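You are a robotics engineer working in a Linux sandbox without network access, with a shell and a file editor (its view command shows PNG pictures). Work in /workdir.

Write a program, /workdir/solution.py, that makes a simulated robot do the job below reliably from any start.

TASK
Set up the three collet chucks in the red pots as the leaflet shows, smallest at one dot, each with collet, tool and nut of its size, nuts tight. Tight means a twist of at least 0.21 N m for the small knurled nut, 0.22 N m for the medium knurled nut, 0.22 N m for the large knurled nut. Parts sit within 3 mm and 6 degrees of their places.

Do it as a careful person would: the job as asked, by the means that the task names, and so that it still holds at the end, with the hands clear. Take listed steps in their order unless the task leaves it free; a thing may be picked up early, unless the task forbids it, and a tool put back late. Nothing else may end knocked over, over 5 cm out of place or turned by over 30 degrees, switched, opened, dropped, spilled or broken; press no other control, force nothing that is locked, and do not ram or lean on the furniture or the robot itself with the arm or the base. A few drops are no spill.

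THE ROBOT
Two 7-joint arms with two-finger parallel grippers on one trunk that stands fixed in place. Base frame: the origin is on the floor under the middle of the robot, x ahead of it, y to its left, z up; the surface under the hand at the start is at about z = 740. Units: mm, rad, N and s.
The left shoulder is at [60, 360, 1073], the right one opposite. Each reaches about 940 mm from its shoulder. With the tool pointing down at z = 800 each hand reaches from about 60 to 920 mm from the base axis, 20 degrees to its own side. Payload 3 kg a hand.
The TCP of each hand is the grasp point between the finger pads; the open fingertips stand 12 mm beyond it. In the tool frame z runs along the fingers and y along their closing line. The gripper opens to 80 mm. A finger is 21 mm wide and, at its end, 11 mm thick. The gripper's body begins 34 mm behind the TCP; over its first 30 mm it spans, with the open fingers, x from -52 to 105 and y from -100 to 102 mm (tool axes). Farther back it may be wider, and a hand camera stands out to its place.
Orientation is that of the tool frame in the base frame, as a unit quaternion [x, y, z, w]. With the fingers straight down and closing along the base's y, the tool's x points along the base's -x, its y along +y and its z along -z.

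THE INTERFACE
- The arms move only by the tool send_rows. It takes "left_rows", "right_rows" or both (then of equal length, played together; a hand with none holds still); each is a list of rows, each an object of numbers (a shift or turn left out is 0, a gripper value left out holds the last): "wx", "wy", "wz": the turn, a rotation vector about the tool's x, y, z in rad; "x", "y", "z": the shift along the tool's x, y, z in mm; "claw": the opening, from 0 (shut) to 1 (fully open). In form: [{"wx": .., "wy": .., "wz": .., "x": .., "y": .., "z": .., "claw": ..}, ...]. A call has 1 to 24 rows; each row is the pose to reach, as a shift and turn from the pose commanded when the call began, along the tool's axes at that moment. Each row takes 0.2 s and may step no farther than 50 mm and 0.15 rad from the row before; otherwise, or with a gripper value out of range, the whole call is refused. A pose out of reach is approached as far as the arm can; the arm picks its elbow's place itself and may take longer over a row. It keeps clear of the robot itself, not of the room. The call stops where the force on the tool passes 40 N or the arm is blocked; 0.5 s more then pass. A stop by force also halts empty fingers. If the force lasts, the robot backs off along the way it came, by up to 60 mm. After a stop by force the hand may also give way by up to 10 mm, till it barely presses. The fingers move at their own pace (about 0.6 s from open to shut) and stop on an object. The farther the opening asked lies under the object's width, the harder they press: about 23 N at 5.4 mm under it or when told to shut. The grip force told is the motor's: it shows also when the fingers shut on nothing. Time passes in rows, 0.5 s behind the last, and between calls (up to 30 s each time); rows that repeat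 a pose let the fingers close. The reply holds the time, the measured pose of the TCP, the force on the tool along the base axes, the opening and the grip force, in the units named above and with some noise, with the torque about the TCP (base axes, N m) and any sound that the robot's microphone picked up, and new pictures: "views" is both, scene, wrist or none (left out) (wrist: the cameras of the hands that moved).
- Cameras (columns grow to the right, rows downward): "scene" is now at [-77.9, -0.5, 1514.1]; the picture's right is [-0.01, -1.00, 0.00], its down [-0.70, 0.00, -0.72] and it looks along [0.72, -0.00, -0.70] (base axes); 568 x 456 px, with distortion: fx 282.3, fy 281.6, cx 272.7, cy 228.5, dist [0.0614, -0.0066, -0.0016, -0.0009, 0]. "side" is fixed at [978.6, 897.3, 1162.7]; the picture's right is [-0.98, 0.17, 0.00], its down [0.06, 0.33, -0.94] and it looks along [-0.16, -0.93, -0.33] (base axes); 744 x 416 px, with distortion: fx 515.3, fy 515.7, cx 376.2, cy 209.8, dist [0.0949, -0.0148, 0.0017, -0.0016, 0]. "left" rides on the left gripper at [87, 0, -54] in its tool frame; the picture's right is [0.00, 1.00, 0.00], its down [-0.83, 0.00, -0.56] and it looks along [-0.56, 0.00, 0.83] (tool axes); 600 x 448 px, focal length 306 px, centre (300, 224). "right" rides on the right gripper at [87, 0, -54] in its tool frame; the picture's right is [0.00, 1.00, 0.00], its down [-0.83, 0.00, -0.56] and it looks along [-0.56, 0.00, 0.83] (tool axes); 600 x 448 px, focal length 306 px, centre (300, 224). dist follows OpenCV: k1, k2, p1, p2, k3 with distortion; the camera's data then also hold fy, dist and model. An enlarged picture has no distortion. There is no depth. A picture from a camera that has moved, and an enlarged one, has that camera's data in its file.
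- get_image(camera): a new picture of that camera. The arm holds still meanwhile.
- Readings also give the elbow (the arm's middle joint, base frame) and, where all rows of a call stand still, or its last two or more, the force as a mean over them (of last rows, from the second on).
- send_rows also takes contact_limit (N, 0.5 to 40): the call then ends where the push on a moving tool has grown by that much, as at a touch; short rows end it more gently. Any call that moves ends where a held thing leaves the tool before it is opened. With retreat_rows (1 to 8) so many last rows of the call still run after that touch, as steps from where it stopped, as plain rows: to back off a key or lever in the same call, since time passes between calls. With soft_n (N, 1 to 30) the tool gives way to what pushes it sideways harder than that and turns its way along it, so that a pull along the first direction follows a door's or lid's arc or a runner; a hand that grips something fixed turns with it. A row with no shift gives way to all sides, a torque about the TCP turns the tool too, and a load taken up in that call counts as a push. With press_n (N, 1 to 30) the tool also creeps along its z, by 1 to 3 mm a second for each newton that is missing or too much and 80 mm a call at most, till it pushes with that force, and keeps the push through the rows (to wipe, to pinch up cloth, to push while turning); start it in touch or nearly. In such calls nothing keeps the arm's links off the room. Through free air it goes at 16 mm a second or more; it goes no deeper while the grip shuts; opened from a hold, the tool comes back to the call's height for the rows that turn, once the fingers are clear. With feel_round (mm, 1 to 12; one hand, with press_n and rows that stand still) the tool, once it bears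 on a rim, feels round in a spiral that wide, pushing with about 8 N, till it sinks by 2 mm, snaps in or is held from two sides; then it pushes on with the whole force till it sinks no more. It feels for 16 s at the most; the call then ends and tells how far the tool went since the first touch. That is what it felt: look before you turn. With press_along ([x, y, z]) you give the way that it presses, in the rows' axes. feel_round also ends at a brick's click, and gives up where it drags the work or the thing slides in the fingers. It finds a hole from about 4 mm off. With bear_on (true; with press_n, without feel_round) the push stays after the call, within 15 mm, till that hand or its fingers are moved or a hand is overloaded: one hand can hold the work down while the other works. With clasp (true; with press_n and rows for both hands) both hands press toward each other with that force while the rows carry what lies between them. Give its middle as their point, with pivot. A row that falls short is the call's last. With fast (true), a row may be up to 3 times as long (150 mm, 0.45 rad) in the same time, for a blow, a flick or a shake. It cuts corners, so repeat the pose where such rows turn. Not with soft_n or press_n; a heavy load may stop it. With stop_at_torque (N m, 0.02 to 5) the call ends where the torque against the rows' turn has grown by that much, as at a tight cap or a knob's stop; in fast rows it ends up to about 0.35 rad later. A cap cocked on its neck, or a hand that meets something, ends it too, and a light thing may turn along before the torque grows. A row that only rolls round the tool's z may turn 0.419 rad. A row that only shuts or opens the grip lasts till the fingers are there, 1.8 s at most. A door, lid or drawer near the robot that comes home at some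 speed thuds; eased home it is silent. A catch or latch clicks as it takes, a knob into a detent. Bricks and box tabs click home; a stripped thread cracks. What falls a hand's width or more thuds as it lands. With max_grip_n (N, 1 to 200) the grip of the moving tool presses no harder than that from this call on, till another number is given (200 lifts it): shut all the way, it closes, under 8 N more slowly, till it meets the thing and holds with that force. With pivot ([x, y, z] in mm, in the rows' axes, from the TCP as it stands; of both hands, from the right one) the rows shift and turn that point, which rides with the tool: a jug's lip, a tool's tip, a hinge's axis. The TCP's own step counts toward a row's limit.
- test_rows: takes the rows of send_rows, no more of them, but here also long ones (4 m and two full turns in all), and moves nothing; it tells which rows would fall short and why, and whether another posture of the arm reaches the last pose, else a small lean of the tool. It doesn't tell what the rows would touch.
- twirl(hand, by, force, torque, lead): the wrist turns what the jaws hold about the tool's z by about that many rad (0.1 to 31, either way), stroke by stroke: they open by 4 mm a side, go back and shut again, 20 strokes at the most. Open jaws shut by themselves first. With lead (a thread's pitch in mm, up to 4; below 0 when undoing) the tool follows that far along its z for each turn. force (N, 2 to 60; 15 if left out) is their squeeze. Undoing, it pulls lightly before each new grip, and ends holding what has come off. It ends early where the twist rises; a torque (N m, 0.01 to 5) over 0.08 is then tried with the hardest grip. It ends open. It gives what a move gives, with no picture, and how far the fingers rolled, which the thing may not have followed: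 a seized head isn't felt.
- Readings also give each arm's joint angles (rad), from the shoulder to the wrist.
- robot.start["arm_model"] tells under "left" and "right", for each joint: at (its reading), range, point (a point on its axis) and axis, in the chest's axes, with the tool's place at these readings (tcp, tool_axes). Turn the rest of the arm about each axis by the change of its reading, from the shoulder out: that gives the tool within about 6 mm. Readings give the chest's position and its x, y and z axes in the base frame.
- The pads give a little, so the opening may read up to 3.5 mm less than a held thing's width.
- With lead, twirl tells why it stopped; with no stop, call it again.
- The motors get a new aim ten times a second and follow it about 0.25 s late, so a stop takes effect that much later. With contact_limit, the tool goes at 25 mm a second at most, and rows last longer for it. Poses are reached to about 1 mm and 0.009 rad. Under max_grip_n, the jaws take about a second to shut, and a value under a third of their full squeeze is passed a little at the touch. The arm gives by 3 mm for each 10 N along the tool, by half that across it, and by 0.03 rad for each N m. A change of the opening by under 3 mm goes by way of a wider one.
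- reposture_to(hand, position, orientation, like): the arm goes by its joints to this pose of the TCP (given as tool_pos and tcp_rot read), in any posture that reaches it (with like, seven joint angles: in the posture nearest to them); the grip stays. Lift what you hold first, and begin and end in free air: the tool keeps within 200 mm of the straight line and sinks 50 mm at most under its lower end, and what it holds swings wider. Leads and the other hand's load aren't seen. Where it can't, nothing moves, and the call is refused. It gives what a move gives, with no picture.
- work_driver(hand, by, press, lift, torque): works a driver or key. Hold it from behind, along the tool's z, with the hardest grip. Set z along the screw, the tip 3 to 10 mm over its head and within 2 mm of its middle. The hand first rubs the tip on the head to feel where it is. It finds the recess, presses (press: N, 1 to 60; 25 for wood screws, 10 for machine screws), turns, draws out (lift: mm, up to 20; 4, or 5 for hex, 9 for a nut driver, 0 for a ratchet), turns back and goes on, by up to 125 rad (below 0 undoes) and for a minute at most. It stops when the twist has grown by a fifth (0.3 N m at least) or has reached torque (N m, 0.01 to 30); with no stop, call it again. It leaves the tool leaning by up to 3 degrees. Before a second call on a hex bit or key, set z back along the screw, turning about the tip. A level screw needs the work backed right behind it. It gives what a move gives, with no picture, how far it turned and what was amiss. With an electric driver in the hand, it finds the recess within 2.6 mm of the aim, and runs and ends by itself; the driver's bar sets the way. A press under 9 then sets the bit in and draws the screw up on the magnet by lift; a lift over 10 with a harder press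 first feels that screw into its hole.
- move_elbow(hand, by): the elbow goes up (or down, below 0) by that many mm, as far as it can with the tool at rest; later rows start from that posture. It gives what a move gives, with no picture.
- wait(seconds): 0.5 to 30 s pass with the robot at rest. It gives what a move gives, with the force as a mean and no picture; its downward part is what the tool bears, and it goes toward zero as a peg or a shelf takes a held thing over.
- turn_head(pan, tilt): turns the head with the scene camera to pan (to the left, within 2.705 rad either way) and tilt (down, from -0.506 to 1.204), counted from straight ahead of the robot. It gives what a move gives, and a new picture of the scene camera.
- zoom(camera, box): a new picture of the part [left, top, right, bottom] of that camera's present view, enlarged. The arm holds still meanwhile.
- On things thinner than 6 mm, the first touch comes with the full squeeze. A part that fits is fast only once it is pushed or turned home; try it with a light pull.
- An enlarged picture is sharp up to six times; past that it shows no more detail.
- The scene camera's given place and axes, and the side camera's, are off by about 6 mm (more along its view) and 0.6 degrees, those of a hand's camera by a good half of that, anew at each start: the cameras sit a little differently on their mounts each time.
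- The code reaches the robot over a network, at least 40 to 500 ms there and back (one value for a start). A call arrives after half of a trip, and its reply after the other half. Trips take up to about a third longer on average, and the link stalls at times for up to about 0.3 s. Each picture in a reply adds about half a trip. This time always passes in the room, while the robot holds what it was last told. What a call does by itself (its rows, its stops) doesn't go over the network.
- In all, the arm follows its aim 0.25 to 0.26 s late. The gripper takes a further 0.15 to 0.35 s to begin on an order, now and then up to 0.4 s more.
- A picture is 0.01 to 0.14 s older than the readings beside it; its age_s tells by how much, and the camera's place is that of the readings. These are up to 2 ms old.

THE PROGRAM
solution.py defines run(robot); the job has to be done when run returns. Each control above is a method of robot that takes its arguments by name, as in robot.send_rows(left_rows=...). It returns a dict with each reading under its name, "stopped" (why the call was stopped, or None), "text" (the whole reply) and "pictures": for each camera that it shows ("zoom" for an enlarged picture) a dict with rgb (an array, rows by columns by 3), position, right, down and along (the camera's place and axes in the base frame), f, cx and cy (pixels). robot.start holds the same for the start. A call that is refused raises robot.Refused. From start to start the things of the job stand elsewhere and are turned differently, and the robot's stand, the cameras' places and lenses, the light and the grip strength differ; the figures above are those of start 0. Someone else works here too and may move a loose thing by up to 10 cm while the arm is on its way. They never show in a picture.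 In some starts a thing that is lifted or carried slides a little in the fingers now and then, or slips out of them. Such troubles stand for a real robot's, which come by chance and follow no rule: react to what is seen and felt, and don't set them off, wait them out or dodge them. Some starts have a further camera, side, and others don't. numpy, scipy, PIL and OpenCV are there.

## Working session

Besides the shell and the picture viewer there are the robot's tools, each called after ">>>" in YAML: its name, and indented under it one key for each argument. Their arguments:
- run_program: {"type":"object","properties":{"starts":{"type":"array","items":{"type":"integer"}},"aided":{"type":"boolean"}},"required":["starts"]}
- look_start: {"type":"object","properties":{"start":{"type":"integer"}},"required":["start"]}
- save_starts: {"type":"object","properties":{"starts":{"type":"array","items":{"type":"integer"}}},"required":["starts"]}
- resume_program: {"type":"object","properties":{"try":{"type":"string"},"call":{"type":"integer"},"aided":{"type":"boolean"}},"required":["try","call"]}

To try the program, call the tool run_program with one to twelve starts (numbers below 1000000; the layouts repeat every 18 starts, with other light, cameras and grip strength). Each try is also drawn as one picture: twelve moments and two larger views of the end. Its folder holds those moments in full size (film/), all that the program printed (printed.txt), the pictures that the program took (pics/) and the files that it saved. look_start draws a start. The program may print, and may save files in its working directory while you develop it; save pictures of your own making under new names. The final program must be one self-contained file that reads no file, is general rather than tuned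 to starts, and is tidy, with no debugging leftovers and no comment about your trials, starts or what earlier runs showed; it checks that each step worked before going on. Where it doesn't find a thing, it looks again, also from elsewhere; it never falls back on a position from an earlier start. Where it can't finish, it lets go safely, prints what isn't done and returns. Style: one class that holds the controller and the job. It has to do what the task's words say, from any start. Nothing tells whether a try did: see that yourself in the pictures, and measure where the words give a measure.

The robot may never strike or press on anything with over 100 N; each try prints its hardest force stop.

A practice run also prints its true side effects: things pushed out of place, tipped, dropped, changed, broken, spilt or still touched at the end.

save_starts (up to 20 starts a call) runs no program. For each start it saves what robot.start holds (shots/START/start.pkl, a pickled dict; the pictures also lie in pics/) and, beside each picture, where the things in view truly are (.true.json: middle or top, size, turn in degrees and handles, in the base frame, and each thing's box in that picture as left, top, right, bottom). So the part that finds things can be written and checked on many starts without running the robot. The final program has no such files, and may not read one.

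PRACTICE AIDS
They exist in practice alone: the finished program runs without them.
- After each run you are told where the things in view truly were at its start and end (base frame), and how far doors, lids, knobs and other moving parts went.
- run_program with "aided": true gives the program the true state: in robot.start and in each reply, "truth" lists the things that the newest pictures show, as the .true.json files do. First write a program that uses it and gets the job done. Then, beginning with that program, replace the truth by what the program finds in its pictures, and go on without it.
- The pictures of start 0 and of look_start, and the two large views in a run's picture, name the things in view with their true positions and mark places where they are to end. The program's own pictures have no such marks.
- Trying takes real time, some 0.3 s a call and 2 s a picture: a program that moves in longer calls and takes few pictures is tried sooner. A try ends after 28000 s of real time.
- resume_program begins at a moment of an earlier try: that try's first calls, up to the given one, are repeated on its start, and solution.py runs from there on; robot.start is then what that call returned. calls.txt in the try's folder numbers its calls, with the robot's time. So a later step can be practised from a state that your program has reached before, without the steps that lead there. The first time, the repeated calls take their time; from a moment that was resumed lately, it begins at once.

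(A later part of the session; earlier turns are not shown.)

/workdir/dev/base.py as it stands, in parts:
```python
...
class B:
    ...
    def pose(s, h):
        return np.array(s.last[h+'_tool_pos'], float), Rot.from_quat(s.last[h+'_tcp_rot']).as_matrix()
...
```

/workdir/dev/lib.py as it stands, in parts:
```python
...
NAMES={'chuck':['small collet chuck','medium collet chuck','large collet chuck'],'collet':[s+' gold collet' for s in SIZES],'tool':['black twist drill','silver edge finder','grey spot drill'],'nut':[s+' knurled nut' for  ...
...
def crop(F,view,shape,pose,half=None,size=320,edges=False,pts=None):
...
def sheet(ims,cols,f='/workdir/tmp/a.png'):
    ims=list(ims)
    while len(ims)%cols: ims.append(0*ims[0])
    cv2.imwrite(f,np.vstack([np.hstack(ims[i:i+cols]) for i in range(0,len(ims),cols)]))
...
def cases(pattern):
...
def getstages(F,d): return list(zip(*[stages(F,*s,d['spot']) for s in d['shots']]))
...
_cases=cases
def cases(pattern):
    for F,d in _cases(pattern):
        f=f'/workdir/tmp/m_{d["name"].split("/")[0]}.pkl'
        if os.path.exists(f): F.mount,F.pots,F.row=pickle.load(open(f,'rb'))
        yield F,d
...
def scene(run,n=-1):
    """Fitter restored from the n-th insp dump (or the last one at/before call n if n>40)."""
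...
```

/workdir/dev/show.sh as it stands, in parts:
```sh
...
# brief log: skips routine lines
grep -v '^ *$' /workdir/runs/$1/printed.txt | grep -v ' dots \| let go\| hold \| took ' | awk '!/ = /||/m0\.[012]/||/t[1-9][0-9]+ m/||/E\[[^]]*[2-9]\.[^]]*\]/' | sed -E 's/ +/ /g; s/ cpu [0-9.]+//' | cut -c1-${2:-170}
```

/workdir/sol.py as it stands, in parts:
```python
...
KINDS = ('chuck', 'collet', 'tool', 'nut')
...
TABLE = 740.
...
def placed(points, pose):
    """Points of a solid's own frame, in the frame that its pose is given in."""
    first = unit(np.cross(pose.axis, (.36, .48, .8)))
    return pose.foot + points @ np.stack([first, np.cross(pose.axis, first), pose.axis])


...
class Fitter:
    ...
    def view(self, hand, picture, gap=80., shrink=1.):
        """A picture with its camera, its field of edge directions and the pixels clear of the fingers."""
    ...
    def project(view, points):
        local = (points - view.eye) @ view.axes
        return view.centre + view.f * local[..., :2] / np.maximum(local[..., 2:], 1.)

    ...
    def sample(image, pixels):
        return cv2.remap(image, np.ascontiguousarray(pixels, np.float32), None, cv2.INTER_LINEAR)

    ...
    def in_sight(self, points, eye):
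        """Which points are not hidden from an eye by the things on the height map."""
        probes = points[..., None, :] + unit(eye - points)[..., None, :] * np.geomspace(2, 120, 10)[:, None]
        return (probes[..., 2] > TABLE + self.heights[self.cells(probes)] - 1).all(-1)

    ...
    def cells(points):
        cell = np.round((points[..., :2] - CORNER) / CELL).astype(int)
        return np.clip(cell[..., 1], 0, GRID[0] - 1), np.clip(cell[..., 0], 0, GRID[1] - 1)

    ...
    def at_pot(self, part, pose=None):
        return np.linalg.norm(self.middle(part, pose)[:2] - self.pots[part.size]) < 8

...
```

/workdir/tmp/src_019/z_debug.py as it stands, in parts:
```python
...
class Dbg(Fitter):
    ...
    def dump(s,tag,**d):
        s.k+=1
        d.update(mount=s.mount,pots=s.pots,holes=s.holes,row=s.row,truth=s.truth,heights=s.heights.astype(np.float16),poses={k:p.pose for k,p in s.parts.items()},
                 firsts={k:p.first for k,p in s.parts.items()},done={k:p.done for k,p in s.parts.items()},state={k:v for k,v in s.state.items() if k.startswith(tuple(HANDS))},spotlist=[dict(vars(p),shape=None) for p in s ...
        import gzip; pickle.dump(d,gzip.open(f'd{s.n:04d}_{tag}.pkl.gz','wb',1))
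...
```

View /workdir/tmp/a.png

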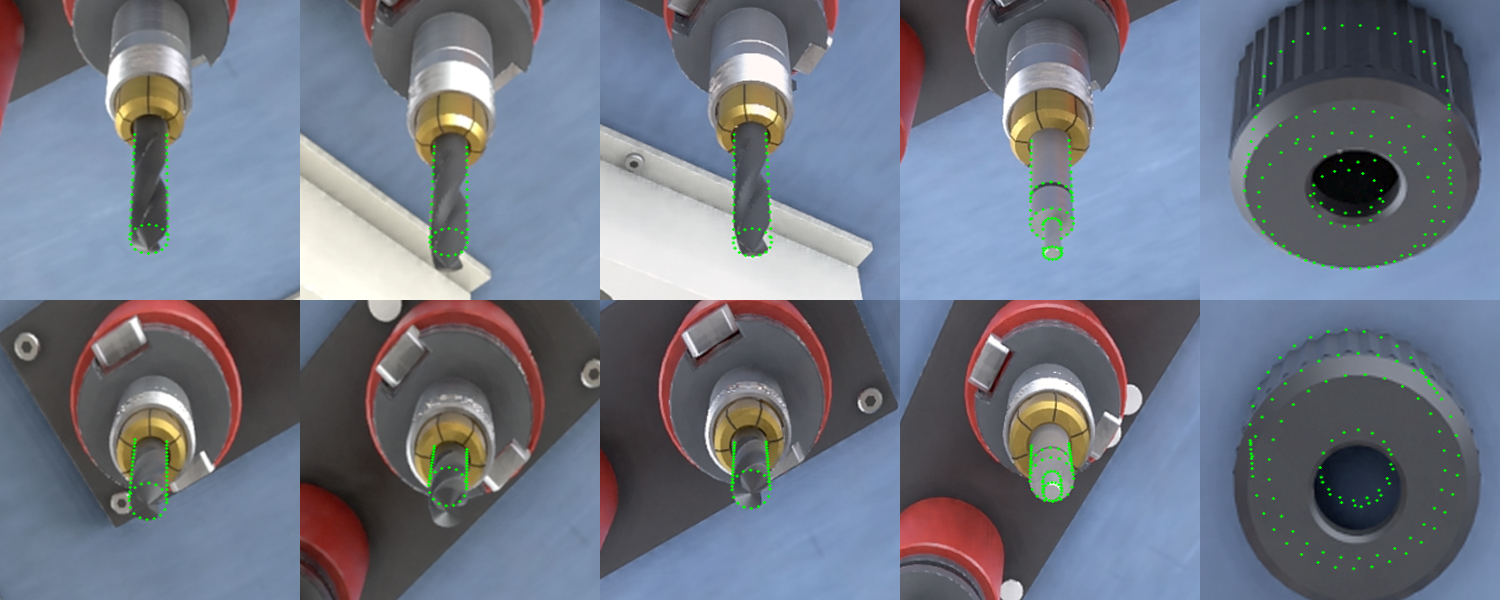

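```bash
cd /workdir; cat > dev/v9.py <<'E'
from lib import *
out=[]
for F,d in _cases('019_*') if 0 else cases('019_*'):
    keys=d['keys']; i=int(np.argmax([f.merit for f in d['fits']])); pose=d['fits'][i]; p=F.parts[keys[i]]
    if pose.match<.2: continue
    t=d['truth'][NAMES[p.kind][p.size]]; e=np.linalg.norm(pose.foot+pose.axis*p.shape.length/2-t['centre'])
    F.heights=d['heights'].astype(np.float32); cols=[]
    for h,pic,gap in d['shots']:
        v=F.view(h,pic,gap,4.); pts=pose.foot+pose.axis*np.linspace(.2,.9,12)[:,None]*p.shape.length
        pts=placed(p.shape.cloud[::9],pose); pts=pts[F.in_sight(pts,v.eye)]
        mid=pose.foot+pose.axis*((pts-pose.foot)@pose.axis)[:,None]; pts=mid+(pts-mid)*.8
        if len(pts): cols.append(F.sample(v.rgb,F.project(v,pts)[None])[0].astype(float))
    c=np.vstack(cols)+1; 
    pts=placed(p.shape.cloud,pose); pen=(TABLE+F.ground[F.cells(pts)]-pts[:,2])
    out.append((d['name'],p.kind,p.size,e,pose.match,pose.merit,np.degrees(np.arccos(pose.axis[2].clip(-1,1))),F.at_pot(p,pose),np.mean(c[:,0]>1.3*c[:,2]),np.mean(c[:,2]>1.35*c[:,0]),np.median(c.mean(1)),np.mean(pen>3)))
pickle.dump(out,open('/workdir/tmp/v9.pkl','wb'))
for k in KINDS:
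  for pot in (0,1):
    a=np.array([o[3:] for o in out if o[1]==k and o[3]<3.5 and o[7]==pot],float)
    if len(a): print(k,'pot' if pot else 'free',len(a),'match',np.sort(a[:,1])[:2],'merit',np.sort(a[:,2])[:3],'warm',np.percentile(a[:,5],[0,50,100]),'blue',np.percentile(a[:,6],[0,50,100]),'lum',np.percentile(a[:,7],[0,50,100]))
for o in out:
    if o[3]>=3.5: print(o[:3],np.array(o[3:],float))
E
export OMP_NUM_THREADS=1 OPENBLAS_NUM_THREADS=1; cd dev; timeout 550 python3 v9.py
```

```text
chuck free 56 match [0.31 0.31] merit [61.6  67.75 69.51] warm [0.   0.   0.05] blue [0.   0.09 0.28] lum [ 44.    66.   100.67]
chuck pot 39 match [0.35 0.36] merit [85.07 86.22 96.49] warm [0.   0.01 0.19] blue [0.   0.03 0.26] lum [49.   59.33 84.  ]
collet free 60 match [0.35 0.36] merit [23.04 26.69 27.67] warm [0.87 0.96 1.  ] blue [0.   0.   0.01] lum [ 60.33  75.75 104.33]
collet pot 25 match [0.39 0.39] merit [23.13 23.7  26.03] warm [0.98 1.   1.  ] blue [0. 0. 0.] lum [59.67 85.   99.33]
tool free 18 match [0.3  0.39] merit [10.13 10.66 10.76] warm [0. 0. 0.] blue [0.   0.04 0.33] lum [ 55.17  86.33 143.67]
tool pot 19 match [0.35 0.37] merit [6.69 7.49 7.59] warm [0.   0.03 0.1 ] blue [0.   0.05 0.45] lum [ 51.5   67.67 116.67]
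nut free 19 match [0.33 0.36] merit [33.6  50.74 52.02] warm [0. 0. 0.] blue [0.06 0.2  0.34] lum [43.   50.   58.67]
nut pot 20 match [0.32 0.38] merit [38.77 40.9  43.37] warm [0.   0.   0.02] blue [0.   0.01 0.13] lum [33.33 45.33 51.83]
('019_start6/d0117', 'chuck', 0) [218.56   0.33  70.23  74.5    0.     0.     0.02  86.83   0.  ]
('019_start6/d0497', 'collet', 1) [541.2    0.63   6.1   81.5    0.     0.     0.   179.     0.97]
('019_start6/d0518', 'collet', 1) [552.9    0.25   3.01  92.48   0.     0.     0.01  46.33   0.  ]
('019_start6/d0606', 'collet', 0) [456.31   0.6   10.08  85.13   0.     0.     0.   186.67   0.93]
('019_start6/d0616', 'collet', 1) [553.2    0.44  10.49  87.51   0.     0.     0.   195.33   0.73]
('019_start6/d0629', 'collet', 0) [459.62   0.34   3.91  66.97   0.     0.     0.     1.     0.  ]
('019_start6/d0640', 'collet', 1) [571.25   0.33   8.73  86.45   0.     0.     0.    74.33   0.  ]
('019_start6/d0651', 'collet', 0) [474.63   0.27   5.71  94.28   0.     0.     0.02 186.67   0.31]
('019_start9/d0585', 'tool', 0) [ 6.12  0.43  8.72  0.    1.    0.09  0.01 62.    0.  ]
('019_start9/d0702', 'tool', 0) [ 6.34  0.41  7.96  0.    1.    0.1   0.01 58.    0.  ]
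```

```bash
cd /workdir; grep -h "insp chuck" runs/019_start{5,6,7,11,13,17}/printed.txt | cut -c1-100 | head -40; for r in runs/019_*; do grep -h "PLAN\| took" $r/printed.txt | awk '/PLAN/{n=$4" "$5" "$7} / took/{print n,$4,$5}'; done | sort | awk '{k=$1" "$2" "$3; s[k]=s[k]" "$4"@"int($5)} END{for(k in s) print k,s[k]}' | sort -k2
```

```text
[97 185s] insp chuck [526. 300. 807.] 0:0.29/51 1:0.27/44 2:0.49/186 cpu 1.0
[107 202s] insp chuck [764. 296. 798.] 0:0.26/36 1:0.39/120 2:0.17/-21 cpu 0.9
[117 218s] insp chuck [644. 418. 798.] 0:0.38/101 1:0.26/36 2:0.23/20 cpu 7.7
[97 204s] insp chuck [460.  50. 798.] 0:0.21/5 1:0.20/2 2:0.44/163 cpu 0.9
[107 221s] insp chuck [418. 124. 798.] 0:0.36/94 1:0.22/14 2:0.17/-22 cpu 1.0
[117 238s] insp chuck [638. 156. 798.] 0:0.33/70 1:0.30/54 2:0.23/19 cpu 6.2
[174 363s] insp chuck [640. 150. 764.] 1:0.06/-72 cpu 5.8
[230 489s] insp chuck [679. 191. 798.] 1:0.39/102 2:0.25/27 cpu 7.0
[97 196s] insp chuck [746. 148. 798.] 0:0.27/40 1:0.35/93 2:0.18/-17 cpu 0.8
[107 213s] insp chuck [726.  74. 798.] 0:0.40/116 1:0.21/5 2:0.16/-26 cpu 0.9
[117 230s] insp chuck [484. 114. 798.] 0:0.21/7 1:0.21/8 2:0.35/95 cpu 7.2
[97 197s] insp chuck [458.  62. 798.] 0:0.20/2 1:0.21/4 2:0.39/128 cpu 1.0
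[107 214s] insp chuck [598.  82. 798.] 0:0.24/26 1:0.34/92 2:0.16/-24 cpu 0.8
[117 231s] insp chuck [560. 232. 798.] 0:0.34/87 1:0.19/-6 2:0.12/-53 cpu 6.9
[96 218s] insp chuck [522. 218. 798.] 0:0.22/10 1:0.22/10 2:0.45/168 cpu 0.9
[106 238s] insp chuck [600. 250. 798.] 0:0.39/116 1:0.19/-4 2:0.15/-32 cpu 1.2
[116 259s] insp chuck [848. 272. 798.] 0:0.28/41 1:0.35/82 2:0.22/10 cpu 7.5
[97 215s] insp chuck [360. 120. 798.] 0:0.39/114 1:0.18/-10 2:0.16/-27 cpu 1.0
[107 236s] insp chuck [634. 178. 798.] 0:0.30/50 1:0.37/91 2:0.30/51 cpu 5.9
[117 260s] insp chuck [362. 426. 798.] 0:0.27/36 1:0.24/24 2:0.32/71 cpu 7.0
small chuck 85.0  21.5@30 21.6@34 21.6@42 21.6@44 21.7@21 21.7@25 21.8@21 21.8@42 21.8@44 21.9@22 21.9@29 21.9@36 22.0@23 22.0@30
medium chuck 85.0  24.6@20 24.7@29 24.7@43 24.8@20 24.8@36 24.9@21 24.9@21 24.9@21 24.9@21 24.9@21 24.9@30 24.9@44 25.0@21 25.0@23 25.0@33 25.1@20
large chuck 85.0  31.6@22 31.6@25 31.7@30 31.7@37 31.7@42 31.8@20 31.8@22 31.8@44 31.8@44 31.9@20 31.9@33 32.0@30 32.0@44 32.2@25
small collet 26.0  15.6@34 15.7@43 15.8@20 15.8@30 15.9@22 15.9@36 16.0@20 16.0@29 16.1@22
medium collet 30.0  19.6@33 19.6@43 19.6@43 19.7@36 19.7@37 19.9@30 20.0@20 20.1@30 20.3@21
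large collet 32.5  24.7@44 24.9@43 25.0@30 25.1@33 25.2@20 25.2@22 25.2@36 25.3@23 25.4@21
small nut 21.7  26.7@30 26.7@37 26.9@36 26.9@44 27.0@22 27.1@21 27.1@33
medium nut 21.7  32.9@43 33.0@30 33.1@34 33.2@37 33.3@22
large nut 21.7  41.1@29 41.4@22 41.4@37 41.5@34 41.5@43
small tool 48.0  6.9@29 7.1@34 7.2@21 7.2@21 7.2@21 7.2@36 7.2@43
medium tool 52.0  8.5@33 8.6@30 8.7@37 8.9@20 8.9@22 9.1@44
large tool 54.0  10.9@44 11.0@34 11.0@37 11.1@29 11.2@20 11.2@21
```

```bash
cd /workdir; cat > dev/v10.py <<'E'
from lib import *
ims=[]
for run,n,sz in (('019_start6',117,1),('019_start17',117,2)):
    F,d=scene(run,n); st=getstages(F,d); print(d['truth'][NAMES['chuck'][sz]])
    for s in (0,sz):
        p=F.parts['chuck',s]; print(s,d['fits'][s].foot,d['fits'][s].axis)
        for v in st[2]: ims.append(crop(F,v,p.shape,d['fits'][s],size=380))
sheet(ims,4)
E
export OMP_NUM_THREADS=1 OPENBLAS_NUM_THREADS=1; cd dev; timeout 550 python3 v10.py; grep -v '^ *$' ../runs/019_start6/printed.txt | sed -E 's/ +/ /g; s/ cpu [0-9.]+//' | awk -F'[[ ]' '$2>100 && $2<232' | cut -c1-175
```

```text
{'name': 'medium collet chuck', 'centre': [633.0, 150.0, 761.0], 'size': [46.0, 43.0, 102.0], 'yaw': -94.0, 'tilt': 76, 'foot_top_z': [728.0, 795.0]}
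0 [583.85 153.3  748.53] [ 0.96 -0.06  0.27]
1 [584.22 153.2  748.53] [ 0.96 -0.06  0.27]
{'name': 'large collet chuck', 'centre': [363.0, 416.0, 762.0], 'size': [46.0, 43.0, 102.0], 'yaw': -173.0, 'tilt': 74, 'foot_top_z': [718.0, 806.0]}
0 [381.67 369.73 748.53] [-0.36  0.89  0.27]
2 [381.62 369.76 748.53] [-0.37  0.89  0.27]
[107 221s] insp chuck [418. 124. 798.] 0:0.36/94 1:0.22/14 2:0.17/-22
[117 238s] insp chuck [638. 156. 798.] 0:0.33/70 1:0.30/54 2:0.23/19
[117 238s] = large chuck [459. 50. 791.] t0 m0.44 E[-0.3 -0.6 0.2] tt0 sl 102/102
[117 238s] = small chuck [418. 124. 791.] t0 m0.36 E[0.4 0.2 0.2] tt0 sl 42/43
[117 238s] = medium chuck [633. 150. 762.] t74 m0.30 E[0.5 0.1 1.2] tt76
[120 257s] PLAN small chuck right 85.0 [418.44 124.2 828.25 0.48 0. ] [570.12 89.53 842.25 -0.26 0. ] 38.0 38.0 cost 0.9
[128 272s] took 21.7 21.3 N
[132 277s] hold [570. 91. 875.] t1 m0.00 E[ 0.4 -0.2 1.6] tt0 | seen [571. 91. 874.] t1 m0.36 E[ 0.8 -0.4 0.6] tt0
[137 285s] let go [570. 89.8 842.4 -0.26 0. ]
[149 304s] = small chuck [570. 90. 805.] t0 m0.41 E[ 0.3 -0.3 -0.1] tt0 sl 1/0
[152 321s] PLAN medium chuck left 85.0 [666.22 147.99 778.51 -3.21 -0.08] [569.29 -3.34 847.11 -1.83 1.22] 33.0 41.0 cost 8.5
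[161 341s] took 25.1 20.8 N
[163 344s] send_rows stopped in row 8 (left hand): the held thing left the tool; the commanded pose is now the measured o [657.0, 132.4, 922.3] [-0.1, -0.2, 0.0] 0.1 
[174 363s] insp chuck [640. 150. 764.] 1:0.06/-72
[174 363s] spots chuck | true [[570.0, 90.0, 805.0], [677.0, 187.0, 762.0], [459.0, 51.0, 791.0]]
[218 455s] spots chuck (679,191)0 (682,182)-674 (558,44)-450 (560,-46)-516 (560,248)-404 (644,248)-404 (476,248)-363 (570,-0)0 (570,90)0 (570,-90)0 | true [[570.0, 90.0, 805.0
[230 489s] insp chuck [679. 191. 798.] 1:0.39/102 2:0.25/27
[230 489s] = medium chuck [677. 186. 762.] t74 m0.39 E[-0. -0.7 0.2] tt74
[231 489s] PLAN large chuck left 85.0 [459.19 50.23 828.2 -3.46 -0.17] [570.34 -89.91 842.2 -2.09 -0.17] 48.0 48.0 cost 0.9
```

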